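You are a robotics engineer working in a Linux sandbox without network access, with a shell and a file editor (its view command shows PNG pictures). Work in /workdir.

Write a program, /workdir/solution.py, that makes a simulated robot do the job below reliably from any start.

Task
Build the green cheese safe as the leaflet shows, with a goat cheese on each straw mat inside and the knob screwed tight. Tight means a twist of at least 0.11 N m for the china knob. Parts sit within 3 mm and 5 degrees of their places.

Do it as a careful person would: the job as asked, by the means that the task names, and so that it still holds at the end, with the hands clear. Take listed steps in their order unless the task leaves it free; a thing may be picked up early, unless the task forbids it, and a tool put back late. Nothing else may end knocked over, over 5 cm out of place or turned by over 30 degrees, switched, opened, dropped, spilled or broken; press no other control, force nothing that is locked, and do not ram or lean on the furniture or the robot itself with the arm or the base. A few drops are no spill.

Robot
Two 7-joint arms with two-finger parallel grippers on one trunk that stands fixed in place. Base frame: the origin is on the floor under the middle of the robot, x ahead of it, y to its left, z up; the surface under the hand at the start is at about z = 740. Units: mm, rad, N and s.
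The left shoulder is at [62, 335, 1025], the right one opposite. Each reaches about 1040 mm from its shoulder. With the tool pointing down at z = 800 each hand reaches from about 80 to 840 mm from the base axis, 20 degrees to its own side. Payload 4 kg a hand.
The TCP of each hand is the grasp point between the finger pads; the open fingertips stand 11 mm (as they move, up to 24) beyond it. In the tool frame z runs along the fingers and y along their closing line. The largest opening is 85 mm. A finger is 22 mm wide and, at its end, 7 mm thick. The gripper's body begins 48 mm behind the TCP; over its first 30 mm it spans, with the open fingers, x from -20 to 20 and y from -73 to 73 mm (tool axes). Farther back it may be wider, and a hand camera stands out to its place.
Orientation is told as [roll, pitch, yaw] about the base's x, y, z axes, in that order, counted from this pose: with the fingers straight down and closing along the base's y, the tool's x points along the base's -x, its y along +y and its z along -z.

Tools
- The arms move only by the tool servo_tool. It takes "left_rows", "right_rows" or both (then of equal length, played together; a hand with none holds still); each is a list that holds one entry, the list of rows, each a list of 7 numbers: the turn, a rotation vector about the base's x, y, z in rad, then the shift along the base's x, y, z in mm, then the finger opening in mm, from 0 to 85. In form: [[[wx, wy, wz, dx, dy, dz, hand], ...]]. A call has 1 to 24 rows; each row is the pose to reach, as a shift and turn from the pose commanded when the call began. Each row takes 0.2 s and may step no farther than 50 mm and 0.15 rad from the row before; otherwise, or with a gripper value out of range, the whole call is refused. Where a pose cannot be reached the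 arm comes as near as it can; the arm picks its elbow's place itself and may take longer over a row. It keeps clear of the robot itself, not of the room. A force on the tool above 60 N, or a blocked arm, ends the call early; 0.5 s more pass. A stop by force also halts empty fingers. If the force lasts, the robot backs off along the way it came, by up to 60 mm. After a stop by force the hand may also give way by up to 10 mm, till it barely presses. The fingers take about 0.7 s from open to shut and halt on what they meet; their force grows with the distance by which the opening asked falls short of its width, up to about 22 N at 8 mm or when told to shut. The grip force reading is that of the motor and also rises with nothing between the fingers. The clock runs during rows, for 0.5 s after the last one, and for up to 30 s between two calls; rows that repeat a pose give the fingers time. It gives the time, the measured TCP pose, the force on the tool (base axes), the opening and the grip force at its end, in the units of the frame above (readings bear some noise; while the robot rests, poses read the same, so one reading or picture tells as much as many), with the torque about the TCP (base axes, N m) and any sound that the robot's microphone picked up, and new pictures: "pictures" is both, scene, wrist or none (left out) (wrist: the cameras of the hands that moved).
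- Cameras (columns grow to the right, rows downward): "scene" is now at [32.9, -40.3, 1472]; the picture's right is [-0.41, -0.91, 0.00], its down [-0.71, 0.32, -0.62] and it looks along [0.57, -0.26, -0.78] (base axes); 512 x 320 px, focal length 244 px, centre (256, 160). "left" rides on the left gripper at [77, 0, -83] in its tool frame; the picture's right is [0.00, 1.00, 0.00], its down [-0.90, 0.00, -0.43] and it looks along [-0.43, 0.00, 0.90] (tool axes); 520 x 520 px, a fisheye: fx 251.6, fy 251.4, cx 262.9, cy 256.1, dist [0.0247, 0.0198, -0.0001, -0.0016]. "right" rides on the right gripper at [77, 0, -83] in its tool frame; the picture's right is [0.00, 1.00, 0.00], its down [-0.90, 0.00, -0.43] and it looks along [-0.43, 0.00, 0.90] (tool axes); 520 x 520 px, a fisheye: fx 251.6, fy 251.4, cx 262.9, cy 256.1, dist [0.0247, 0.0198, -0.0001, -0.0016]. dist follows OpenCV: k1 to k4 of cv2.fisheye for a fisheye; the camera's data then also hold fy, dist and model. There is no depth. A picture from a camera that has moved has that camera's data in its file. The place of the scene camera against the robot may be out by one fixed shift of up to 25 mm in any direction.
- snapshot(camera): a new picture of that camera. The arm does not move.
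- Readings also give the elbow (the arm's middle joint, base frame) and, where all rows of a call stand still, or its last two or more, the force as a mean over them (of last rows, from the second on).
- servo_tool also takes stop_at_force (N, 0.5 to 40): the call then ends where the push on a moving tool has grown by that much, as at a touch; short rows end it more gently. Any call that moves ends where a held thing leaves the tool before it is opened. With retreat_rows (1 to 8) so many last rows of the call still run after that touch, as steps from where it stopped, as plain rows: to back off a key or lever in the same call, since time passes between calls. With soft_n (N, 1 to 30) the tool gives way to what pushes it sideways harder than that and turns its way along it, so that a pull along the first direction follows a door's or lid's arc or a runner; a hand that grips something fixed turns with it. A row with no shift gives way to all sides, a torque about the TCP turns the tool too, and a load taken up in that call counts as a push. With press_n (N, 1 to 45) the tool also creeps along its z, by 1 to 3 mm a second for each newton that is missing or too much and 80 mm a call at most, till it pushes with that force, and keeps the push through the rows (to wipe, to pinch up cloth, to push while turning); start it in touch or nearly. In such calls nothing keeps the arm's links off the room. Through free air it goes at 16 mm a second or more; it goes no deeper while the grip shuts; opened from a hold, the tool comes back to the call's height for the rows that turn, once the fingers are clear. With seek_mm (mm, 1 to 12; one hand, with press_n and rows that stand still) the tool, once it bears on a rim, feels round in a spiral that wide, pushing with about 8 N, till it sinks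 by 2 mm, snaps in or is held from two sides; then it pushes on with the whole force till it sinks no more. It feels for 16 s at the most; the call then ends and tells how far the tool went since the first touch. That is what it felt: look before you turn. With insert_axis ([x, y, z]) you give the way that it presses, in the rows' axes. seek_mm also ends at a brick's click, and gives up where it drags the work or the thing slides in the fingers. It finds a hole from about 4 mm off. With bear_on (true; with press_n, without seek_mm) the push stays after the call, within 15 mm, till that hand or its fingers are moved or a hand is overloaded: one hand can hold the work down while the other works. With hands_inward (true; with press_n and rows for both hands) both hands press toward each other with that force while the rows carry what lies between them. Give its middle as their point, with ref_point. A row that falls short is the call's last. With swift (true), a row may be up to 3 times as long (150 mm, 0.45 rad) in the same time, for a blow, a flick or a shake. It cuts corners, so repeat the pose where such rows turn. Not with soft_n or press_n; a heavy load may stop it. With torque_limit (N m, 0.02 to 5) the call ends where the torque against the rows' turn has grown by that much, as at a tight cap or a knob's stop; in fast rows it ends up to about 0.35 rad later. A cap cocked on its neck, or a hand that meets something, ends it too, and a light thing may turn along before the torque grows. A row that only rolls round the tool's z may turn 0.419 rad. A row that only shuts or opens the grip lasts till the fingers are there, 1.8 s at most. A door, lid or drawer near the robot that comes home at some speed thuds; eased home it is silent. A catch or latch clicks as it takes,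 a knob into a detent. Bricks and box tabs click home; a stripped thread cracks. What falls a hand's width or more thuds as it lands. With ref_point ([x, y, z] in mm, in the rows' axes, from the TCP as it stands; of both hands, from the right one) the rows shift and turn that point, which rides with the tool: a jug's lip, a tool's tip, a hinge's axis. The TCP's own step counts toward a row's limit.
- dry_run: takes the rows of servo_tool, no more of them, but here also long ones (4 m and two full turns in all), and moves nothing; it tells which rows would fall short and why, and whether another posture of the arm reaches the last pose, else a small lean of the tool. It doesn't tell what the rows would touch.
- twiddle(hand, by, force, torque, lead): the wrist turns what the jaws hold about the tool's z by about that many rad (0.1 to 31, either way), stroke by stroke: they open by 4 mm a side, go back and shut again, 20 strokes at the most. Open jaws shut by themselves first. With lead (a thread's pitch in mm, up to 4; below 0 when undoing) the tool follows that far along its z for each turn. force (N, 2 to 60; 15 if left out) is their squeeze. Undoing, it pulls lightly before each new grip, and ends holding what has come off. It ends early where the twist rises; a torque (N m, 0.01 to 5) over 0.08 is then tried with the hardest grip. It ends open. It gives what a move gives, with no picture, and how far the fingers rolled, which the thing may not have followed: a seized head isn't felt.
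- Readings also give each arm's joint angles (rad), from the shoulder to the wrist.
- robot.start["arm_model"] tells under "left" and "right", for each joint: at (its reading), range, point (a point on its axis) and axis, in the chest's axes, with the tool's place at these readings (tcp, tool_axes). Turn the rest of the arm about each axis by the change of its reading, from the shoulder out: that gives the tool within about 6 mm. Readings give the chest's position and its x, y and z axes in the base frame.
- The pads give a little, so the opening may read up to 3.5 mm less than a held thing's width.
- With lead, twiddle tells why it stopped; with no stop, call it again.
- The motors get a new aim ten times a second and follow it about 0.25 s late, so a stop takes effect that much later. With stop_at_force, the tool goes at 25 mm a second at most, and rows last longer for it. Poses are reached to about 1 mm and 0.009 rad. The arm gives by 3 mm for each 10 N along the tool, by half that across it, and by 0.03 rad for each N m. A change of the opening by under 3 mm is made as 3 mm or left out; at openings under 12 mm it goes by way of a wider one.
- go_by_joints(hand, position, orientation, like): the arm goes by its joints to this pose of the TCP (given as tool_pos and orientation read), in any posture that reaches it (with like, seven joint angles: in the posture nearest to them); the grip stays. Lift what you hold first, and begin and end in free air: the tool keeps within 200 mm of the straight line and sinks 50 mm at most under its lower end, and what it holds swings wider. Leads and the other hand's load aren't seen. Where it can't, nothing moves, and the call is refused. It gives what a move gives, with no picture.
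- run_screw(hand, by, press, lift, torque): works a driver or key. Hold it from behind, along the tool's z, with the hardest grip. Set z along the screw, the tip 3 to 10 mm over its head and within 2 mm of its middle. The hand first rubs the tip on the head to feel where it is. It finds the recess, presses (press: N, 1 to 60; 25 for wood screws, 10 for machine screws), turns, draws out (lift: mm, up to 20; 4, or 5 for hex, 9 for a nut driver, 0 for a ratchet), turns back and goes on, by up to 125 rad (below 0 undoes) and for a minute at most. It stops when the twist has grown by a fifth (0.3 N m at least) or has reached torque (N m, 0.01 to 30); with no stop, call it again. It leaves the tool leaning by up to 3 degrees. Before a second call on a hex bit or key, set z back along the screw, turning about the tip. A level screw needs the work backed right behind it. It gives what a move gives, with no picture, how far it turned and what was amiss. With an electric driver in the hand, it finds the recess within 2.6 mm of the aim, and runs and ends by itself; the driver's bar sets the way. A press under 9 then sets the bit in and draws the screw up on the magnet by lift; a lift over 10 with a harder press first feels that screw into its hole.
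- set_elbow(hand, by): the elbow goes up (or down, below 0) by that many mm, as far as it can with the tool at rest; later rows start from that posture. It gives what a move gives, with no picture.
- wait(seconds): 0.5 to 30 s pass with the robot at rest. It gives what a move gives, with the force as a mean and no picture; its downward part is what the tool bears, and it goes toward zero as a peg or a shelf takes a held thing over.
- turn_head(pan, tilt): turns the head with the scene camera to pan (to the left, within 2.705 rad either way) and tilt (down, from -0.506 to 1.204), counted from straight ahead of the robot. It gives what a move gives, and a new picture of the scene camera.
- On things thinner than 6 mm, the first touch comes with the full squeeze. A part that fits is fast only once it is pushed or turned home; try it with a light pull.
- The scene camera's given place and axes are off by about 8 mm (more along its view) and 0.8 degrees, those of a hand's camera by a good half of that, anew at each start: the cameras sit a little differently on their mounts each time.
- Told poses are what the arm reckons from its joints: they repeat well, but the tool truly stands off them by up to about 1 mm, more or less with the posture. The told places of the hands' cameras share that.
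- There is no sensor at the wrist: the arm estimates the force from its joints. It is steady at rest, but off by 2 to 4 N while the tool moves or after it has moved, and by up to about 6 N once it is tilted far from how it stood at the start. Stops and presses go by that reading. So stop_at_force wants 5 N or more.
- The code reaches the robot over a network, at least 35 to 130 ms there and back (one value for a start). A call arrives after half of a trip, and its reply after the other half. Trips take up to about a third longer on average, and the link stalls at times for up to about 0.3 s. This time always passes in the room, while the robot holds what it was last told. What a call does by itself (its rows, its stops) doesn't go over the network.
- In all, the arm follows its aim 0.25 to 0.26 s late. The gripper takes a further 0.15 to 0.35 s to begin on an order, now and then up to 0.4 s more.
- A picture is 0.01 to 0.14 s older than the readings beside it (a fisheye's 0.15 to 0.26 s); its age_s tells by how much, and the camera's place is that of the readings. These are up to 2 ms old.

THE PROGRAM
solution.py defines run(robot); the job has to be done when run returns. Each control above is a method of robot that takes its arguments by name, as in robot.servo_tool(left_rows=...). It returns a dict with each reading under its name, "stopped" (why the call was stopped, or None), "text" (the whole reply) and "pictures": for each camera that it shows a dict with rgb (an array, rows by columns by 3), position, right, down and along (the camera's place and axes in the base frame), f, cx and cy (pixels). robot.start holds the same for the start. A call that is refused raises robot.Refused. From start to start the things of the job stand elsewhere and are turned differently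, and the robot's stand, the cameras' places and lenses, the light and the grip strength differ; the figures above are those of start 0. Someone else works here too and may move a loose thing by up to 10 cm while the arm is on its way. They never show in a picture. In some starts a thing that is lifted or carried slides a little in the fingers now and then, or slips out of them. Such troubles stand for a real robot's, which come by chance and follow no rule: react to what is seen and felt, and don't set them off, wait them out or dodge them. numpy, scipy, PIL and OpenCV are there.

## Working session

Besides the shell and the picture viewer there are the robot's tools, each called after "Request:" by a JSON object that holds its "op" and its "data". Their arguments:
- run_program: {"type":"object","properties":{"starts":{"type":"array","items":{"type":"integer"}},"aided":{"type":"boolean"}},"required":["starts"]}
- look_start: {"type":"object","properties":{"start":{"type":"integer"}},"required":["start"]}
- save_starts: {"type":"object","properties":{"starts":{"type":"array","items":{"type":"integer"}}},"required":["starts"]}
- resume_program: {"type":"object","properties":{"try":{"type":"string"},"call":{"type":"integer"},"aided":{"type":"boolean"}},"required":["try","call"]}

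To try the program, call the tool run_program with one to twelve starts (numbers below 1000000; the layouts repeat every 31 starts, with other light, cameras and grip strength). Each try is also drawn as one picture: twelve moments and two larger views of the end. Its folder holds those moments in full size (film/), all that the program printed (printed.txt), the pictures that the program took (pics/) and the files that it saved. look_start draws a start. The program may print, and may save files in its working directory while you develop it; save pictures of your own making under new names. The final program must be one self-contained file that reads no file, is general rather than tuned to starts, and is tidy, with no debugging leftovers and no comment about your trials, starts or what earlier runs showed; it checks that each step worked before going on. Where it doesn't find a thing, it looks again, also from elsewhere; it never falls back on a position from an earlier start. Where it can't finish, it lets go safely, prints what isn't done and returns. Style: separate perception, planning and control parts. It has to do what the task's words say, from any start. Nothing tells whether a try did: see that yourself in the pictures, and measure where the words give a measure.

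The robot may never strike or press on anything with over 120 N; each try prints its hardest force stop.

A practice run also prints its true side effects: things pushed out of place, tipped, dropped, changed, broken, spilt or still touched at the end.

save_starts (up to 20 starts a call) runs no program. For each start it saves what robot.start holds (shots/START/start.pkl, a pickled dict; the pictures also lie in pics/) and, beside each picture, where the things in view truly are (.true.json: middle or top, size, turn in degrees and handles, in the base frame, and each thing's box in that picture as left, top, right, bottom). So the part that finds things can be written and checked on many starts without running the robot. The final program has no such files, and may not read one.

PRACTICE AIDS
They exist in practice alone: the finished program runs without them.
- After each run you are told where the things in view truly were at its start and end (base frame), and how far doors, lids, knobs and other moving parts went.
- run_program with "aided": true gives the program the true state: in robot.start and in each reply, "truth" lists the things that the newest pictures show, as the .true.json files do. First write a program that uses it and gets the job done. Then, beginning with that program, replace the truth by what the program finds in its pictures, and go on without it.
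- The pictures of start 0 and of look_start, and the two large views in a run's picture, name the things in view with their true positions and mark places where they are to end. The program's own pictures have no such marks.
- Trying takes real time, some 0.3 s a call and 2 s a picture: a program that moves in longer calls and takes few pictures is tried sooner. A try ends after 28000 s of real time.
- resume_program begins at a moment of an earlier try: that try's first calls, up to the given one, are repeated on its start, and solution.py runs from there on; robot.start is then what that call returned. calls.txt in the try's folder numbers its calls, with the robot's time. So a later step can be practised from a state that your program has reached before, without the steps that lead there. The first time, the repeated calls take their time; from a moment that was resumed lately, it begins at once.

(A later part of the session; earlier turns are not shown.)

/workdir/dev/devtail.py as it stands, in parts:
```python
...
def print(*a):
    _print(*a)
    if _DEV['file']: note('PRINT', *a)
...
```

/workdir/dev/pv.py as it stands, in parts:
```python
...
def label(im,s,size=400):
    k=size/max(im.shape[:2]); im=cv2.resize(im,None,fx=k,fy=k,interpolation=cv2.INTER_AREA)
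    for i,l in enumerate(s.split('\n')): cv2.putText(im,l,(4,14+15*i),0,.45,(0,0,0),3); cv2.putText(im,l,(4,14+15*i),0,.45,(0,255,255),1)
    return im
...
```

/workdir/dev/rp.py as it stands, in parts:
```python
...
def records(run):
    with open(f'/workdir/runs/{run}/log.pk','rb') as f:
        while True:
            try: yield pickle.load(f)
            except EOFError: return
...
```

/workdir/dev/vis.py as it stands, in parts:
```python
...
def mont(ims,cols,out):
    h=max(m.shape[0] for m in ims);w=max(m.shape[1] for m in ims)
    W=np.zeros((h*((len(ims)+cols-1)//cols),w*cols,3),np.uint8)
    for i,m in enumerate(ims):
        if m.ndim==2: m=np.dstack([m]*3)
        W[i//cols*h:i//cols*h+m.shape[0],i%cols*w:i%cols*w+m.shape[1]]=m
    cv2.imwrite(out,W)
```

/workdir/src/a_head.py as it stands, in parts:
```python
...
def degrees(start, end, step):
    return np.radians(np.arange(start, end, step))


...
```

```bash
cd /workdir; grep -A200 "move knob" runs/011_start62/notes.txt | cut -c1-210 | head -50; echo; for s in 62 64 67 70 76 82 95; do echo == $s; grep -E "held|SLID|stopped st.*left the" runs/011_start$s/notes.txt | awk '{ $5="";$6=""; print }' | sed -E 's/\[[^]]*\]//; s/<[a-z]+ [-0-9,]+//' | cut -c1-70 | paste - - | head -40; done 2>&1 | head -150
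```

```text
116 288s move knob right 0.28 0.000 [565.3 -163.0 913.0]
117 292s sight knob 0.77 26 [-1.59 -1.23 -0.061] [0.33 0.23 0.46]
117 292s grasp knob <knob 469,226,757 err -1.3,-0.6,0.0 t0>
119 296s gripped 32.8 37.8
120 298s held knob 0.97 20 [1.03 0.50 -1.54 0.002] gain 2.48 <knob 468,226,779 err -0.9,-0.9,0.0 t0>
121 303s held knob 0.95 20 [0.63 0.41 -1.53 -0.001] gain 2.29 <knob 566,-163,952 err -1.4,-0.5,0.1 t1>
121 303s sight floor 0.88 134 [-0.23 -0.095 -0.26 -0.000 0.000 0.000] [0.26 0.23 0.21 0.002 0.002 0.002]
121 303s line up knob [0.57 -0.34 22.4] [0.004 0.001 -0.002] <knob 566,-163,952 err -1.4,-0.5,0.1 t1>
122 305s stopped stopped in row 7 (right hand): the force on the tool changed by as much as was asked; the commanded pose now lies on the row's line, as far along as the tool got
122 305s lowered [-0.028 0.68 7.76] [-0.50 0.40 1.90]
123 356s twiddle None 12.5 5 [565.4 -163.3 951.7] 3.12 48.1
124 357s sight floor 0.78 176 [-0.32 0.013 -0.28 0.000 0.002 -0.010] [0.22 0.21 0.16 0.001 0.001 0.001]
124 357s knob 0.49 30 [-0.40 0.18 48.7] [0.39 0.25 0.57] <knob 565,-163,935 err -1.2,-0.1,0.0 t0>
126 420s twiddle None 12.5 6 [565.2 -163.1 946.7] 3.12 48.1
127 422s sight floor 0.76 175 [0.004 -0.18 -0.43 0.000 0.002 -0.003] [0.22 0.21 0.16 0.001 0.002 0.001]
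127 422s knob 0.45 30 [-0.31 0.20 47.1] [0.41 0.24 0.70] <knob 565,-163,934 err -1.2,-0.3,0.7 t0>
129 485s twiddle None 12.5 6 [565.6 -163.9 945.0] 3.14 48.1
130 487s sight floor 0.75 169 [0.016 -0.50 -0.44 0.000 0.002 0.002] [0.23 0.21 0.16 0.002 0.002 0.001]
130 487s knob 0.46 30 [-0.25 0.073 45.3] [0.41 0.23 0.65] <knob 565,-164,932 err -1.2,-0.8,1.1 t0>
132 500s twiddle the twist at the wrist rose to the torque asked for 0.035 2 [565.1 -163.2 946.7] 3.14 48.1
133 502s sight floor 0.79 176 [0.61 0.68 -0.20 -0.001 0.001 0.017] [0.22 0.20 0.15 0.001 0.001 0.001]
133 502s knob 0.50 30 [-0.18 0.14 44.9] [0.39 0.23 0.65] <knob 565,-163,930 err -0.6,-0.1,-0.7 t0>
135 515s twiddle the twist at the wrist rose to the torque asked for 0.035 2 [565.4 -162.9 945.8] 3.14 48.1
136 517s PRINT The cheese safe is built and its knob is tight.

== 62
13 57s held cheese    gain 0.89  err -0.7,-0.3,0.0 t0>	14 60s held cheese    gain -0.001  err 0.0,0.5,-0.3 t0>
23 78s held cheese    gain 0.40  err 0.9,0.6,-0.2 t0>	24 82s held cheese    gain 0.15  err 1.1,1.4,0.1 t0>
33 102s held post    gain -0.26  err -0.9,-0.4,-0.5 y-0 t0>	34 106s held post    gain 1.11  err -1.1,-1.0,-0.2 y-1 t0>
42 122s held post    gain 0.24  err -0.9,0.2,0.2 y-0 t0>	43 127s held post    gain 15.3  err 0.1,-0.5,2.1 y0 t1>
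43 127s SLID post  	51 141s held post    gain 6.76  err -0.8,-0.6,0.3 y-0 t0>
52 145s held post    gain 7.44  err -0.4,-0.7,0.3 y0 t0>	60 161s held post    gain 1.53  err -0.9,0.4,0.4 y-0 t0>
61 164s held post    gain 3.20  err -1.4,-0.6,0.1 y-0 t0>	69 180s held panel    gain 0.82  err -1.3,-0.3,0.3 y-0 t0>
70 184s held panel    gain 2.08  err -1.4,-0.7,-0.1 y0 t0>	79 204s held panel    gain 0.40  err -0.4,0.7,-0.3 y-0 t0>
80 208s held panel    gain 0.90  err -0.9,0.0,-0.6 y-0 t0>	90 230s held panel    gain 0.34  err -1.4,0.2,0.0 y-0 t0>
91 234s held panel    gain 5.39  err -0.6,-0.8,0.4 y0 t0>	100 252s held panel    gain 10.0  err -2.1,0.5,0.1 y-0 t0>
101 257s held panel    gain -0.57  err -0.5,-1.0,0.1 y-0 t0>	110 276s held roof    gain 3.90  err -0.4,-1.0,0.2 y-0 t0>
112 282s held roof    gain 1.49  err -1.2,-0.1,-0.1 y-0 t0>	120 298s held knob    gain 2.48  err -0.9,-0.9,0.0 t0>
121 303s held knob    gain 2.29  err -1.4,-0.5,0.1 t1>	
== 64
11 36s held cheese    gain 0.29  err 0.1,-1.3,0.4 t0>	12 40s held cheese    gain 0.066  err 0.4,-0.5,0.3 t0>
21 58s held cheese    gain 0.73  err 1.0,0.2,0.3 t0>	22 62s held cheese    gain 1.00  err 0.8,0.0,0.3 t0>
31 82s held post    gain 1.05  err 0.5,-0.1,-0.4 y-0 t1>	32 86s held post    gain 5.07  err 0.7,-0.3,-0.3 y-0 t1>
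47 116s held post    gain 3.09  err 0.7,-0.7,0.4 y-0 t0>	48 121s held post    gain 3.91  err -0.4,0.2,1.9 y0 t1>
56 136s held post    gain -0.28  err -0.5,-1.2,0.1 y0 t1>	57 140s held post    gain 2.54  err 1.0,-1.2,-0.2 y-0 t1>
66 159s held post    gain 2.10  err 0.9,-0.6,0.2 y0 t1>	68 165s held post    gain 2.94  err 0.2,-0.8,-0.3 y0 t1>
77 182s held panel    gain 5.86  err 0.8,-0.5,-0.2 y0 t0>	78 187s held panel    gain 4.62  err 0.2,0.0,0.1 y-1 t0>
87 206s held panel    gain 2.70  err 0.1,0.0,16.4 y0 t1>	88 209s held panel    gain 11.4  err 1.0,-1.7,18.9 y0 t2>
91 216s held panel    gain 0.58  err 24.2,5.6,3.9 y1 t42>	92 218s held panel    gain -1.45  err 24.2,7.1,3.0 y0 t42>
== 67
11 38s held cheese    gain 1.90  err 1.0,0.1,-0.2 t0>	12 42s held cheese    gain 1.04  err 0.3,-0.3,-0.0 t0>
21 62s held cheese    gain 0.17  err -1.4,-0.7,0.1 t0>	22 67s held cheese    gain 0.43  err -2.7,0.3,-0.4 t0>
31 87s held post    gain -0.11  err 0.3,1.9,0.0 y0 t0>	32 91s held post    gain 3.70  err -0.2,1.0,-0.2 y1 t0>
46 120s held post    gain 8.26  err -0.4,1.3,0.1 y0 t0>	47 125s held post    gain 0.54  err -0.1,0.9,-0.0 y0 t0>
56 144s held post    gain 1.33  err -0.9,1.0,0.0 y0 t0>	57 148s held post    gain 0.13  err -0.6,0.7,0.2 y0 t0>
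65 164s held post    gain 0.54  err -0.3,1.6,0.3 y0 t0>	66 168s held post    gain 2.47  err -0.8,0.7,-0.4 y-0 t0>
75 188s held panel    gain 10.8  err 0.0,-0.3,-0.4 y0 t1>	76 192s held panel    gain 0.64  err 0.1,-0.8,0.1 y0 t0>
85 210s held panel    gain 4.21  err -1.1,-0.1,-0.1 y-0 t0>	86 214s held panel    gain 2.12  err -0.5,-0.7,0.1 y0 t1>
96 237s held panel    gain 17.5  err -1.2,-0.0,0.6 y0 t0>	96 237s SLID panel  
97 241s held panel    gain 5.04  err 1.7,1.5,-0.3 y0 t0>	106 261s held panel    gain 19.1  err -0.7,1.1,0.1 y-1 t0>
107 265s held panel    gain 7.83  err -1.1,1.4,0.5 y-0 t0>	117 288s held roof    gain 2.49  err -0.2,0.3,-0.4 y0 t0>
== 70
21 60s held cheese    gain 1.09  err 0.8,0.5,0.3 t0>	22 63s held cheese    gain 3.00  err 0.9,0.1,0.2 t0>
31 85s held cheese    gain 4.66  err -1.1,-2.4,-0.1 t0>	32 90s held cheese    gain 1.08  err -1.7,0.7,0.7 t0>
41 111s held cheese    gain 1.28  err 0.1,0.8,-0.4 t0>	42 112s held cheese    gain 1.65  err -0.6,0.6,-0.1 t0>
50 127s held post    gain 0.90  err -0.2,0.7,-0.2 y-0 t0>	51 132s held post    gain 0.69  err -1.3,0.4,-0.5 y-0 t0>
59 148s held post    gain 3.77  err -0.6,0.8,0.0 y-0 t1>	60 152s held post    gain 1.97  err -1.0,0.6,0.1 y-0 t1>
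63 157s held post    gain 7.59  err -0.3,0.4,-0.8 y-0 t2>	66 162s held post    gain 6.65  err 0.6,0.4,-0.6 y1 t6>
75 186s held post    gain 6.17  err 1.3,0.6,-1.1 y1 t7>	78 190s held post    gain 1.75  err 2.1,0.2,-1.6 y1 t11>
81 195s held post    gain 2.58  err 2.9,-0.1,-2.3 y-0 t14>	90 219s held post    gain 2.33  err 3.6,0.6,-3.2 y1 t18>
93 224s held post    gain -0.47  err 4.1,0.3,-3.1 y0 t21>	96 229s held post    gain 3.05  err 4.5,0.7,-4.1 y1 t23>
105 253s held post    gain 3.56  err 4.3,0.4,-4.4 y1 t26>	108 258s held post    gain 2.81  err 5.1,0.7,-4.7 y1 t28>
== 76
12 39s held cheese    gain 5.26  err -0.8,0.0,-0.3 t0>	12 39s SLID cheese  
13 42s held cheese    gain 0.83  err -0.8,0.4,2.1 t0>	22 64s held cheese    gain 0.38  err -0.7,0.3,0.1 t0>
23 67s held cheese    gain 0.72  err 0.1,0.2,0.2 t0>	32 87s held post    gain 2.06  err -0.1,-1.2,-0.3 y-0 t0>
33 90s held post    gain 1.16  err 0.8,-0.3,-0.2 y-0 t1>	36 94s held post    gain 0.44  err 0.4,-0.5,-0.7 y0 t0>
57 142s held post    gain 5.73  err -0.3,0.3,0.3 y-0 t0>	58 147s held post    gain 1.65  err -0.6,0.1,0.2 y0 t0>
66 163s held post    gain 1.41  err -0.0,-0.3,-0.2 y-0 t0>	67 168s held post    gain 3.20  err 0.2,0.4,-0.5 y0 t0>
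75 184s held post    gain 9.90  err -0.8,-0.2,-0.5 y-0 t0>	76 188s held post    gain 4.64  err 0.0,-1.4,4.8 y-1 t2>
79 192s held post    gain 2.74  err -0.7,-0.4,4.7 y-0 t2>	88 209s held panel    gain 11.1  err -0.7,-0.5,-0.1 y0 t0>
89 213s held panel    gain 17.2  err -1.7,-0.4,-0.0 y0 t0>	98 232s held panel    gain 0.98  err -1.1,-0.4,-0.1 y0 t0>
99 236s held panel    gain 6.22  err 0.5,1.0,0.2 y-0 t0>	108 256s held panel    gain 16.0  err -0.3,0.5,0.3 y0 t0>
109 260s held panel    gain -3.56  err -0.0,-0.9,0.4 y-0 t0>	118 280s held panel    gain 7.71  err -1.0,0.4,-0.0 y0 t0>
119 284s held panel    gain 4.10  err -0.2,0.2,19.7 y-1 t0>	123 294s held panel    gain 8.87  err 0.1,0.4,19.3 y-1 t0>
127 304s held panel    gain 6.51  err -0.0,0.1,20.4 y-1 t0>	137 333s held panel    gain 1.85  err -0.6,-0.2,20.0 y-1 t0>
141 343s held panel    gain 4.08  err -0.9,0.1,20.1 y0 t1>	145 354s held panel    gain 6.65  err -0.4,0.6,20.0 y0 t0>
155 380s stopped stopped   7 (right hand): the held thing left the too	
== 82
18 57s held cheese    gain 1.55  err 0.7,0.4,0.7 t0>	19 60s held cheese    gain 1.25  err 0.8,-0.0,0.7 t0>
27 75s held cheese    gain 0.094  err -0.2,0.4,0.4 t0>	28 80s held cheese    gain 2.56  err 0.3,0.9,-0.3 t0>
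37 100s held post    gain 0.80  err 0.2,-0.9,-0.2 y-0 t0>	38 105s held post    gain 1.99  err 0.5,-1.4,-0.4 y0 t0>
53 136s held post    gain 0.67  err 0.9,-0.9,-0.2 y-0 t0>	54 141s held post    gain 0.95  err -0.4,-0.4,-0.2 y0 t0>
62 156s held post    gain 2.49  err -0.9,-0.6,-0.5 y-0 t0>	63 160s held post    gain 1.03  err 1.3,-0.9,-0.3 y-0 t0>
71 174s held post    gain 0.043  err 0.7,-0.4,-0.3 y-0 t0>	72 179s held post    gain 0.29  err 0.4,0.3,-0.2 y0 t0>
80 193s held panel    gain 0.74  err -0.2,-0.9,0.1 y-0 t0>	81 197s held panel    gain 16.4  err -0.3,-0.5,-0.3 y1 t0>
90 217s held panel    gain 1.47  err -0.0,-0.1,0.2 y0 t0>	91 220s held panel    gain -0.21  err 0.7,-0.6,0.1 y0 t0>
100 239s held panel    gain 4.64  err 1.1,-0.4,0.1 y0 t0>	101 242s held panel    gain 3.52  err 0.7,-1.0,-0.5 y1 t0>
110 261s held panel    gain 0.11  err 0.3,-0.9,-0.3 y0 t0>	111 265s held panel    gain 7.99  err -0.3,0.3,-0.2 y-0 t0>
121 289s held roof    gain 0.90  err -0.1,0.7,-0.1 y-0 t0>	
== 95
11 36s held cheese    gain -0.034  err 0.8,2.4,0.4 t0>	12 40s held cheese    gain 1.04  err 0.4,1.9,0.1 t0>
23 62s held cheese    gain 2.39  err 0.8,1.5,0.4 t0>	24 66s held cheese    gain 3.69  err 0.8,0.5,0.5 t0>
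33 86s held post    gain 6.30  err -0.1,-1.6,0.5 y-0 t0>	34 90s held post    gain 8.03  err 0.8,-0.1,-0.1 y0 t1>
48 121s held post    gain 1.37  err 0.9,-0.6,0.4 y-0 t0>	49 125s held post    gain 3.32  err 0.1,-0.7,-0.2 y-0 t0>
58 142s held post    gain 2.63  err -0.6,-0.8,-0.5 y-0 t0>	59 146s held post    gain 5.93  err -0.1,-0.5,0.0 y-0 t0>
69 166s held post    gain 4.60  err -0.2,-0.9,0.0 y-0 t0>	71 173s held post    gain 5.44  err -0.4,-0.0,0.4 y0 t0>
79 188s held panel    gain 1.93  err -0.3,-0.5,0.4 y0 t0>	80 193s held panel    gain 2.22  err 0.4,-0.6,-0.3 y0 t0>
89 212s held panel    gain 1.89  err -0.5,-0.7,-0.2 y0 t0>	90 216s held panel    gain 17.7  err -0.6,-1.1,-0.4 y-0 t0>
99 235s held panel    gain 1.56  err -0.5,0.3,-0.5 y-1 t0>	100 238s held panel    gain 9.94  err -0.1,0.3,-0.6 y0 t0>
119 290s held panel    gain 1.33  err 0.8,-0.0,-0.6 y-0 t0>	120 292s held panel    gain 3.15  err 0.7,0.0,-0.1 y-0 t0>
129 310s held panel    gain 2.73  err 0.3,-0.2,0.6 y-1 t0>	130 314s held panel    gain 10.3  err 0.1,0.4,0.1 y-0 t0>
139 335s stopped stopped   6 (right hand): the held thing left the too	154 376s held roof    gain 14.7  err 0.5,-0.9,0.5 y-0 t0>
163 403s held roof    gain 2.19  err -0.4,-0.6,-0.1 y0 t0>	166 408s held roof    gain 45.8  err -0.8,-1.4,-0.5 y0 t5>
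166 408s SLID roof  	167 409s held roof    gain 14.2  err 0.8,-0.3,-2.2 y-0 t0>
170 414s held roof    gain 6.59  err 1.0,-1.3,-1.3 y0 t4>	
```

View /workdir/runs/011_start62/film.png

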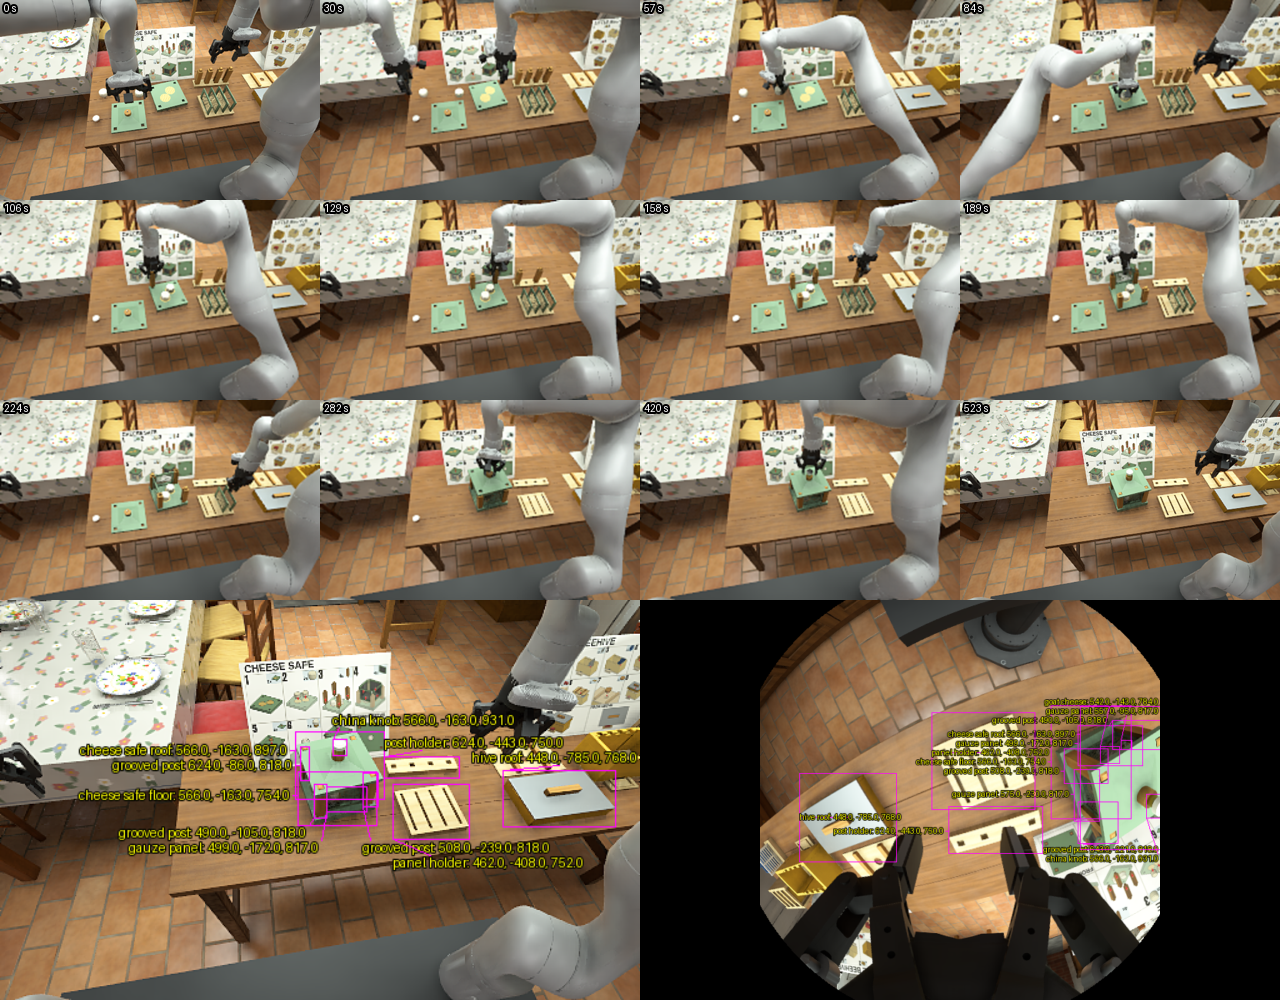

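```bash
cd /workdir/dev; cat > calls.py <<'E'
from rp import records
import sys,numpy as np
run,a,b=sys.argv[1],int(sys.argv[2]),int(sys.argv[3]); key=sys.argv[4] if len(sys.argv)>4 else None
for i,(n,args,r) in enumerate(records(run)):
    if i<a or i>b or isinstance(r,str) or n=='dry_run': continue
    hs=[k[:-5] for k in args if k.endswith('_rows')] or [args.get('hand','right')]
    for h in hs:
        rows=args.get(h+'_rows',[[[0]*7]])[0]
        s='%d %.0fs %s n%d d%s aim%.0f pos%s rpy%s w%.1f g%.1f F%s'%(i,r['time_s'],h[0],len(rows),np.round(rows[-1][3:6]).astype(int).tolist(),rows[-1][6],r[h+'_tool_pos'],np.degrees(r[h+'_orientation']).round().astype(int).tolist(),r[h+'_gripper_width'],r[h+'_finger_force'],r[h+'_contact_force'])
        if key and r.get('pictures') and r.get('truth'):
            T=[t for t in r['truth'] if key in t['name'] and 'holder' not in t['name']]
            if T: t=min(T,key=lambda t:np.linalg.norm(np.subtract(t['centre'],r[h+'_tool_pos']))); s+=' T%s y%d t%d'%(t['centre'],t['yaw'],t['tilt'])
        print(s.replace(', ',','),(r['stopped'] or '')[8:60].replace('(right hand)','').replace('(left hand)',''))
E
python3 calls.py 011_start64 84 97 panel; echo; python3 calls.py 011_start76 115 124 panel; echo;  python3 calls.py 011_start76 72 82 post; echo; python3 calls.py 011_start95 136 172 roof; echo; python3 calls.py 011_start70 56 68 post; sed -n '/^5[5-9] /p;/^6[0-6] /p' ../runs/011_start70/notes.txt | cut -c1-170
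```

```text
84 200s r n13 d[-65,-190,-21] aim22 pos[610.8,-280.9,884.0] rpy[0,0,-9] w22.0 g0.0 F[-0.1,2.9,0.5] T[610.0,-280.0,794.0] y-10 t0 
85 203s r n11 d[0,1,-45] aim22 pos[611.5,-279.8,838.7] rpy[0,0,-10] w22.0 g0.0 F[-0.4,3.2,0.0] 
86 204s r n1 d[0,0,0] aim0 pos[611.4,-280.1,838.9] rpy[0,0,-10] w6.0 g21.7 F[-0.6,2.8,0.2] 
87 206s r n6 d[0,0,22] aim0 pos[611.4,-280.0,860.8] rpy[0,0,-10] w6.0 g21.6 F[-1.1,1.6,-2.2] T[611.0,-280.0,800.0] y-10 t1 
88 209s r n16 d[-19,237,121] aim0 pos[592.4,-42.4,982.3] rpy[0,0,15] w6.0 g22.1 F[1.0,0.9,-1.1] T[591.0,-41.0,919.0] y15 t2 
89 211s r n22 d[0,0,-98] aim0 pos[594.3,-42.1,973.8] rpy[0,0,15] w6.0 g21.6 F[1.9,3.1,-0.6] in row 7 : the force on the tool changed
90 214s r n22 d[-2,0,-109] aim0 pos[596.5,-40.7,934.8] rpy[0,-1,14] w6.0 g21.8 F[2.2,2.4,2.3] in row 12 : the force on the tool change
91 216s r n6 d[-4,-1,47] aim0 pos[592.2,-42.3,980.3] rpy[0,-1,14] w6.0 g21.7 F[0.4,2.6,-2.1] T[568.0,-48.0,932.0] y14 t42 
92 218s r n3 d[-10,1,1] aim0 pos[582.6,-40.8,981.4] rpy[0,0,18] w6.0 g21.7 F[-0.2,3.3,-0.7] T[558.0,-48.0,934.0] y18 t42 
93 223s r n22 d[0,0,-98] aim0 pos[583.5,-41.2,885.3] rpy[0,0,19] w6.0 g21.6 F[3.6,3.0,0.0] 
94 224s r n5 d[-1,0,-26] aim0 pos[583.3,-40.5,860.6] rpy[0,0,18] w6.0 g21.7 F[4.5,3.5,1.0] 
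95 226s r n1 d[0,0,0] aim22 pos[583.7,-40.2,860.5] rpy[0,0,19] w22.0 g0.0 F[-0.1,2.1,-1.3] 
96 228s r n5 d[0,0,45] aim22 pos[581.1,-40.8,903.4] rpy[0,0,19] w22.0 g0.0 F[-0.8,2.2,-1.3] T[567.0,-46.0,828.0] y-71 t90 
97 231s l n12 d[80,-110,-30] aim85 pos[499.7,330.1,1010.2] rpy[0,0,8] w85.2 g0.0 F[-0.1,-0.7,0.0] T[567.0,-46.0,828.0] y-71 t90 
97 231s r n12 d[-81,-289,107] aim85 pos[499.4,-330.2,1009.9] rpy[0,0,-9] w84.8 g0.0 F[-0.6,3.0,-0.6] T[596.0,-363.0,794.0] y-10 t0 

115 274s r n18 d[99,-286,-22] aim22 pos[607.5,-293.2,884.2] rpy[0,0,-4] w22.1 g0.1 F[-1.4,0.4,1.6] T[608.0,-293.0,794.0] y-4 t0 
116 277s r n11 d[0,1,-45] aim22 pos[607.6,-292.6,838.5] rpy[0,0,-4] w22.1 g0.1 F[-0.3,0.9,0.9] 
117 278s r n1 d[0,0,0] aim0 pos[607.6,-292.6,838.5] rpy[0,0,-4] w6.0 g38.3 F[-0.2,0.9,0.7] 
118 280s r n6 d[0,0,22] aim0 pos[607.1,-292.5,861.0] rpy[0,0,-4] w6.0 g38.0 F[-1.0,-0.8,0.9] T[608.0,-293.0,817.0] y-4 t0 
119 284s r n14 d[-57,199,121] aim0 pos[550.8,-93.7,981.7] rpy[0,0,-19] w6.0 g38.0 F[-1.1,-1.0,1.2] T[551.0,-94.0,918.0] y-19 t0 
120 289s r n22 d[-2,1,-97] aim0 pos[548.9,-92.9,885.0] rpy[0,0,-20] w6.0 g38.0 F[1.8,0.2,1.2] 
121 290s r n5 d[0,0,-25] aim0 pos[549.0,-92.2,881.6] rpy[0,0,-20] w6.0 g37.8 F[-1.4,-1.2,1.8] in row 3 : the force on the tool changed
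122 291s r n5 d[0,-1,-21] aim0 pos[548.9,-91.1,881.4] rpy[0,0,-20] w6.0 g38.7 F[-1.8,0.0,1.2] in row 4 : the force on the tool changed
123 294s r n11 d[0,-2,101] aim0 pos[549.2,-93.6,982.3] rpy[0,0,-19] w6.0 g38.3 F[0.5,0.0,0.4] T[549.0,-94.0,919.0] y-19 t0 
124 299s r n22 d[0,1,-98] aim0 pos[548.9,-93.3,884.5] rpy[0,0,-20] w6.0 g37.8 F[0.0,0.1,1.0] 

72 177s r n16 d[248,-433,-7] aim38 pos[779.5,-377.0,906.5] rpy[0,7,-168] w37.9 g0.0 F[-0.4,-0.2,-0.5] T[780.0,-377.0,810.0] y13 t0 
73 181s r n14 d[0,0,-62] aim38 pos[779.9,-376.8,844.9] rpy[0,7,-167] w37.9 g0.1 F[-1.7,-0.1,1.4] 
74 182s r n1 d[0,0,0] aim0 pos[779.8,-377.2,846.3] rpy[0,7,-167] w25.9 g39.5 F[-1.6,0.3,2.9] 
75 184s r n6 d[0,0,22] aim0 pos[779.5,-377.2,866.8] rpy[0,7,-167] w25.9 g39.9 F[-1.5,-0.6,-0.5] T[780.0,-377.0,831.0] y13 t0 
76 188s r n18 d[-166,260,7] aim0 pos[613.1,-116.9,875.1] rpy[0,7,-110] w25.9 g39.7 F[-1.1,-0.8,0.9] T[613.0,-116.0,834.0] y71 t2 
77 190s r n7 d[1,1,-22] aim0 pos[614.7,-115.8,872.7] rpy[0,8,-110] w25.9 g40.0 F[-1.7,-0.9,1.8] in row 5 : the force on the tool changed
78 191s r n4 d[-1,0,-20] aim0 pos[614.6,-115.8,872.6] rpy[0,8,-110] w25.9 g40.7 F[-0.5,-0.8,2.2] in row 4 : the force on the tool changed
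79 192s r n3 d[-1,0,3] aim0 pos[613.4,-116.2,875.0] rpy[0,8,-110] w25.9 g40.2 F[-0.9,0.2,0.5] T[614.0,-116.0,834.0] y70 t2 
80 194s r n7 d[0,0,-22] aim0 pos[613.6,-117.0,870.0] rpy[0,7,-110] w25.9 g39.6 F[-2.5,-1.3,1.1] in row 5 : the force on the tool changed
81 195s r n4 d[0,1,-17] aim0 pos[614.3,-116.1,858.6] rpy[0,7,-110] w25.9 g39.8 F[-5.1,-3.2,9.4] 
82 197s r n1 d[0,0,0] aim38 pos[614.2,-115.9,858.6] rpy[0,7,-110] w37.9 g0.1 F[-1.3,0.2,2.0] 

136 328s r n17 d[62,268,-69] aim54 pos[606.0,142.4,836.2] rpy[0,-5,13] w54.0 g0.1 F[0.0,-0.4,1.0] T[605.0,141.0,768.0] y88 t0 
137 331s r n11 d[-1,-1,-45] aim54 pos[605.2,140.7,790.8] rpy[0,-5,14] w54.0 g0.0 F[-0.1,1.1,1.3] 
138 333s r n1 d[0,0,0] aim0 pos[605.0,140.9,790.9] rpy[0,-5,14] w33.8 g28.6 F[-0.1,0.9,1.0] 
139 335s r n6 d[0,0,22] aim0 pos[605.1,140.9,813.6] rpy[0,-5,14] w5.3 g27.8 F[-1.0,0.1,1.1] T[606.0,141.0,768.0] y89 t0 in row 6 : the held thing left the tool;
140 339s l n18 d[79,-110,-31] aim85 pos[499.6,330.1,1010.1] rpy[0,0,9] w84.7 g0.0 F[0.7,-1.8,0.0] T[607.0,142.0,768.0] y89 t0 
140 339s r n18 d[-105,-471,196] aim85 pos[500.1,-329.4,1010.1] rpy[0,0,-9] w85.1 g0.0 F[-0.9,0.3,0.9] T[607.0,142.0,768.0] y89 t0 
141 341s l n7 d[80,-30,-25] aim85 pos[579.8,299.7,985.0] rpy[0,-17,8] w84.7 g0.1 F[0.9,0.1,-0.2] T[607.0,142.0,768.0] y89 t0 
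141 341s r n7 d[80,29,-25] aim85 pos[580.0,-300.8,984.6] rpy[0,-17,-9] w85.1 g0.0 F[-0.8,1.8,0.0] T[607.0,142.0,768.0] y89 t0 
142 344s l n9 d[-40,-175,5] aim85 pos[539.6,124.7,989.9] rpy[0,0,0] w84.7 g0.1 F[0.5,-0.7,1.2] T[607.0,142.0,768.0] y89 t0 
142 344s r n9 d[-40,176,5] aim85 pos[539.9,-124.7,990.0] rpy[0,0,0] w85.1 g0.0 F[-1.0,-0.9,0.8] T[607.0,142.0,768.0] y89 t0 
143 348s l n12 d[60,315,-5] aim85 pos[600.7,440.7,985.1] rpy[0,-20,17] w84.7 g0.2 F[0.4,0.7,1.2] T[607.0,142.0,768.0] y89 t0 
143 348s r n12 d[60,-315,-5] aim85 pos[600.0,-440.3,985.5] rpy[0,-20,-17] w85.1 g0.0 F[-0.2,1.9,0.1] T[598.0,-735.0,768.0] y-90 t0 
144 351s l n11 d[-171,-241,25] aim85 pos[429.8,200.2,1010.1] rpy[0,0,0] w84.7 g0.1 F[0.1,-0.1,1.8] T[607.0,142.0,768.0] y89 t0 
144 351s r n11 d[-170,240,24] aim85 pos[429.8,-199.5,1009.8] rpy[0,0,0] w85.1 g0.1 F[-0.2,-1.6,0.0] T[607.0,142.0,768.0] y89 t0 
145 353s l n9 d[170,-70,-25] aim85 pos[600.5,128.9,985.0] rpy[0,-11,0] w84.7 g0.1 F[-0.8,-0.2,0.0] T[607.0,142.0,768.0] y89 t0 
145 353s r n9 d[170,70,-25] aim85 pos[600.2,-130.0,985.0] rpy[0,-11,0] w85.1 g0.1 F[-0.8,0.8,1.4] T[607.0,142.0,768.0] y89 t0 
146 357s l n10 d[-100,201,25] aim85 pos[499.4,330.3,1009.7] rpy[0,0,8] w84.7 g0.0 F[0.0,-0.6,1.1] T[607.0,142.0,768.0] y89 t0 
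146 357s r n10 d[-100,-200,25] aim85 pos[500.0,-330.3,1010.3] rpy[0,0,-9] w85.1 g0.1 F[0.2,-1.8,1.4] T[607.0,142.0,768.0] y89 t0 
147 359s l n7 d[81,-30,-25] aim85 pos[579.8,300.4,985.1] rpy[0,-17,8] w84.7 g0.1 F[-0.8,1.4,-0.4] T[607.0,142.0,768.0] y89 t0 
147 359s r n7 d[80,30,-25] aim85 pos[580.4,-299.8,985.0] rpy[0,-17,-9] w85.1 g0.0 F[-1.3,0.4,0.8] T[607.0,142.0,768.0] y89 t0 
148 362s l n9 d[-40,-175,5] aim85 pos[539.9,125.0,990.0] rpy[0,0,0] w84.7 g0.2 F[1.2,-1.5,0.5] T[607.0,142.0,768.0] y89 t0 
148 362s r n9 d[-40,175,5] aim85 pos[539.0,-124.8,989.8] rpy[0,0,0] w85.1 g0.1 F[-0.9,-1.4,-0.4] T[607.0,142.0,768.0] y89 t0 
149 366s l n10 d[-120,315,50] aim85 pos[420.3,440.6,1039.9] rpy[0,0,23] w84.7 g0.1 F[-0.4,-1.1,-0.3] 
151 370s r n13 d[68,268,-154] aim54 pos[608.1,142.6,836.0] rpy[0,-5,14] w54.3 g0.0 F[-0.6,0.1,0.5] T[607.0,142.0,768.0] y89 t0 
152 373s r n11 d[-1,-1,-45] aim54 pos[606.6,142.3,790.7] rpy[0,-5,13] w54.3 g0.0 F[-0.4,-0.7,1.7] 
153 375s r n1 d[0,0,0] aim0 pos[606.5,142.3,791.0] rpy[0,-5,13] w33.8 g28.1 F[-0.2,-0.3,1.7] 
154 376s r n6 d[0,0,22] aim0 pos[607.0,141.6,813.0] rpy[0,-5,13] w33.8 g29.4 F[-1.0,0.4,-2.4] T[607.0,142.0,790.0] y89 t0 
155 382s r n22 d[-147,-457,139] aim0 pos[460.0,-314.9,952.8] rpy[0,-1,-15] w33.8 g28.8 F[0.9,0.3,-1.5] 
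156 384s r n7 d[-40,-125,87] aim0 pos[420.6,-439.7,1040.0] rpy[0,0,-23] w33.8 g28.8 F[0.4,0.4,-2.3] 
157 387s l n8 d[79,-110,-30] aim85 pos[500.0,329.6,1010.7] rpy[0,0,9] w84.7 g0.0 F[-0.2,-0.2,0.4] T[419.0,-439.0,1017.0] y52 t5 
158 389s l n7 d[80,-30,-26] aim85 pos[580.1,300.0,985.2] rpy[0,-17,8] w84.7 g0.0 F[-1.6,-1.6,-0.5] T[418.0,-439.0,1017.0] y52 t5 
159 391s l n9 d[-40,-175,5] aim85 pos[539.8,125.4,988.8] rpy[0,0,0] w84.7 g0.0 F[0.1,-0.8,-1.5] T[418.0,-439.0,1017.0] y52 t5 
160 394s l n10 d[-120,315,51] aim85 pos[420.0,440.5,1041.3] rpy[0,0,23] w84.7 g0.1 F[0.5,-1.6,-1.5] 
161 399s r n22 d[118,464,-100] aim0 pos[538.2,24.5,939.5] rpy[0,-5,-60] w33.8 g29.1 F[-0.9,0.3,-1.7] 
162 400s r n1 d[0,0,0] aim0 pos[538.0,24.7,939.8] rpy[0,-5,-61] w33.8 g28.4 F[-0.9,-0.1,-1.5] T[538.0,25.0,917.0] y14 t0 
163 403s r n10 d[68,-134,0] aim0 pos[606.0,-108.9,940.4] rpy[0,-5,-60] w33.8 g29.2 F[-0.8,-0.9,-0.9] T[606.0,-109.0,918.0] y15 t0 
164 405s r n7 d[0,0,-23] aim0 pos[606.3,-110.1,926.9] rpy[1,-5,-59] w33.8 g29.1 F[-0.7,-1.0,-0.5] in row 7 : the force on the tool changed
165 406s r n2 d[0,1,-10] aim0 pos[607.0,-108.8,927.2] rpy[1,-5,-59] w33.8 g28.6 F[0.3,-1.4,-0.5] in row 2 : the force on the tool changed
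166 408s r n4 d[-1,0,13] aim0 pos[604.7,-108.7,940.0] rpy[0,-5,-59] w33.8 g28.4 F[-1.1,-1.2,-2.7] T[605.0,-108.0,918.0] y16 t5 
167 409s r n3 d[-1,1,1] aim0 pos[604.3,-107.0,940.6] rpy[-1,-10,-59] w33.8 g28.9 F[0.1,-0.5,-2.8] T[605.0,-109.0,919.0] y16 t0 
168 411s r n7 d[0,0,-22] aim0 pos[604.4,-107.8,931.9] rpy[0,-10,-59] w33.8 g28.8 F[0.2,-0.7,-1.4] in row 7 : the force on the tool changed
169 413s r n3 d[0,0,-14] aim0 pos[605.3,-107.3,928.4] rpy[0,-10,-60] w33.8 g28.4 F[1.4,-0.6,1.3] in row 3 : the force on the tool changed
170 414s r n4 d[-1,0,13] aim0 pos[602.7,-107.8,939.5] rpy[-2,-10,-59] w33.8 g28.9 F[-0.1,-0.4,-2.7] T[603.0,-109.0,917.0] y16 t4 
171 416s r n7 d[1,0,-21] aim0 pos[604.6,-107.2,933.3] rpy[-1,-10,-59] w33.8 g29.0 F[-0.3,-0.3,0.7] in row 6 : the force on the tool changed
172 417s r n3 d[-1,0,-15] aim0 pos[604.7,-107.5,932.8] rpy[0,-10,-59] w33.4 g28.7 F[-1.2,-0.4,-1.0] in row 3 : the force on the tool changed

56 141s r n16 d[26,-401,-7] aim38 pos[675.1,-345.5,907.0] rpy[0,0,-83] w38.4 g0.1 F[-2.2,-2.2,2.4] T[676.0,-346.0,810.0] y7 t0 
57 144s r n14 d[1,0,-62] aim38 pos[676.8,-345.4,844.9] rpy[0,0,-83] w38.4 g0.0 F[-0.5,-1.6,0.4] 
58 146s r n1 d[0,0,0] aim0 pos[676.8,-345.4,845.0] rpy[0,0,-83] w25.9 g22.5 F[-0.5,-1.6,0.5] 
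59 148s r n6 d[0,0,22] aim0 pos[676.9,-345.4,867.0] rpy[0,0,-83] w25.9 g22.4 F[-0.7,-2.5,-1.1] T[677.0,-346.0,832.0] y7 t1 
60 152s r n20 d[-18,265,6] aim0 pos[659.1,-79.9,873.1] rpy[0,0,4] w25.9 g23.6 F[-1.0,-2.8,1.1] T[660.0,-81.0,838.0] y94 t1 
61 154s r n7 d[2,0,-21] aim0 pos[659.9,-79.5,864.1] rpy[0,0,4] w25.9 g22.7 F[-2.5,-0.3,0.8] in row 7 : the force on the tool changed
62 156s r n3 d[1,0,-12] aim0 pos[661.4,-79.2,864.7] rpy[0,0,3] w25.9 g23.1 F[-0.9,-1.8,-0.6] in row 3 : the force on the tool changed
63 157s r n3 d[-1,0,9] aim0 pos[659.9,-80.1,873.2] rpy[0,0,4] w25.9 g23.2 F[0.1,-2.5,-2.2] T[660.0,-81.0,839.0] y94 t2 
64 159s r n7 d[-1,1,-22] aim0 pos[659.1,-79.4,866.4] rpy[0,0,4] w25.9 g22.5 F[-1.9,-0.3,0.1] in row 6 : the force on the tool changed
65 160s r n4 d[0,0,-15] aim0 pos[660.1,-79.7,866.0] rpy[0,0,4] w25.9 g22.5 F[-1.7,-0.9,1.8] in row 4 : the force on the tool changed
66 162s r n3 d[-1,0,7] aim0 pos[658.1,-79.1,872.4] rpy[0,1,4] w25.9 g22.6 F[-1.6,-2.0,0.2] T[657.0,-80.0,838.0] y93 t6 
67 164s r n7 d[2,0,-21] aim0 pos[660.7,-79.3,865.5] rpy[0,0,4] w25.9 g22.9 F[-0.8,-1.9,0.0] in row 7 : the force on the tool changed
68 165s r n3 d[-1,0,-14] aim0 pos[660.4,-79.6,865.4] rpy[0,0,4] w25.9 g22.9 F[0.0,-1.8,1.4] in row 3 : the force on the tool changed
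55 137s dry right 11 ok
55 137s move post right 2.19 0.000 [658.9 -80.5 768.0]
56 141s sight holder 0.87 203 [0.47 0.20 -0.051 0.001 0.001 -0.001] [0.11 0.18 0.34 0.002 0.001 0.001]
56 141s settle post 0.91 53 [0.023 -0.13 -0.096 -0.000] [0.13 0.30 0.44 0.009]
56 141s grasp post <post 676,-345,810 err 0.3,0.8,0.0 y-0 t0>
58 146s gripped 25.9 22.5
59 148s held post 0.70 35 [1.41 0.79 -1.09 -0.001 0.003 -0.000] gain 3.77 <post 676,-345,832 err -0.6,0.8,0.0 y-0 t1>
60 152s held post 0.72 35 [1.37 0.43 -0.80 -0.001 0.004 0.000] gain 1.97 <post 659,-80,838 err -1.0,0.6,0.1 y-0 t1>
60 152s sight floor 0.78 214 [1.47 0.22 0.89 -0.001 -0.001 0.002] [0.10 0.12 0.17 0.002 0.002 0.001]
60 152s line up post [-0.12 1.36 19.1] [0.001 -0.003 0.002] <post 659,-80,838 err -1.0,0.6,0.1 y-0 t1>
61 154s stopped stopped in row 7 (right hand): the force on the tool changed by as much as was asked; the commanded pose now lies on the row's line, as far along as the t
62 156s stopped stopped in row 3 (right hand): the force on the tool changed by as much as was asked; the commanded pose now lies on the row's line, as far along as the t
62 156s lowered [0.43 -0.81 10.7] [-0.90 -1.80 -0.60]
63 157s held post 0.78 35 [1.77 0.69 -0.45 -0.001 0.046 0.000] gain 7.59 <post 660,-81,838 err -0.3,0.4,-0.8 y-0 t2>
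63 157s sight floor 0.78 214 [-1.37 0.33 0.042 -0.000 -0.000 -0.001] [0.10 0.12 0.16 0.002 0.002 0.001]
63 157s line up post [-0.72 -0.64 20.1] [0.001 -0.001 0.003] <post 660,-81,838 err -0.3,0.4,-0.8 y-0 t2>
64 159s stopped stopped in row 6 (right hand): the force on the tool changed by as much as was asked; the commanded pose now lies on the row's line, as far along as the t
65 160s stopped stopped in row 4 (right hand): the force on the tool changed by as much as was asked; the commanded pose now lies on the row's line, as far along as the t
65 160s lowered [-0.51 -1.20 12.9] [-1.70 -0.90 1.80]
66 162s held post 0.79 33 [1.63 0.56 1.04 -0.001 0.079 0.000] gain 6.65 <post 658,-80,837 err 0.6,0.4,-0.6 y1 t6>
66 162s sight floor 0.78 212 [0.44 -0.22 0.28 -0.001 -0.001 0.000] [0.10 0.12 0.16 0.002 0.001 0.001]
66 162s line up post [0.63 2.37 19.0] [0.000 0.009 0.001] <post 658,-80,837 err 0.6,0.4,-0.6 y1 t6>
```

```bash
cd /workdir/dev; python3 rp.py 011_start62 011_start64 011_start67 011_start70 > /dev/null & python3 rp.py 011_start76 011_start82 011_start95 >/dev/null; wait; cat > show.py <<'E'
from pv import *
from rp import records
ims=[]
for spec in sys.argv[1:]:
    run,ns=spec.split(':'); ns=[int(x) for x in ns.split(',')]
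    for i,(n,a,r) in enumerate(records(run)):
        if i in ns:
            for h,p in r['pictures'].items():
                x0,y0,x1,y1=[int(x) for x in os.environ.get('B','60,60,460,460').split(',')]
                ims.append(label(p['rgb'][y0:y1,x0:x1,::-1][::-1,::-1].copy(),'%s #%d'%(run[4:],i),int(os.environ.get('S',480))))
mont(ims,int(os.environ.get('C',4)),'/workdir/v/a.png')
E
B=110,60,420,460 python3 show.py 011_start64:84,87,88 011_start76:118,119,75,76 011_start70:60,63,66
```

```text
(no output)
```

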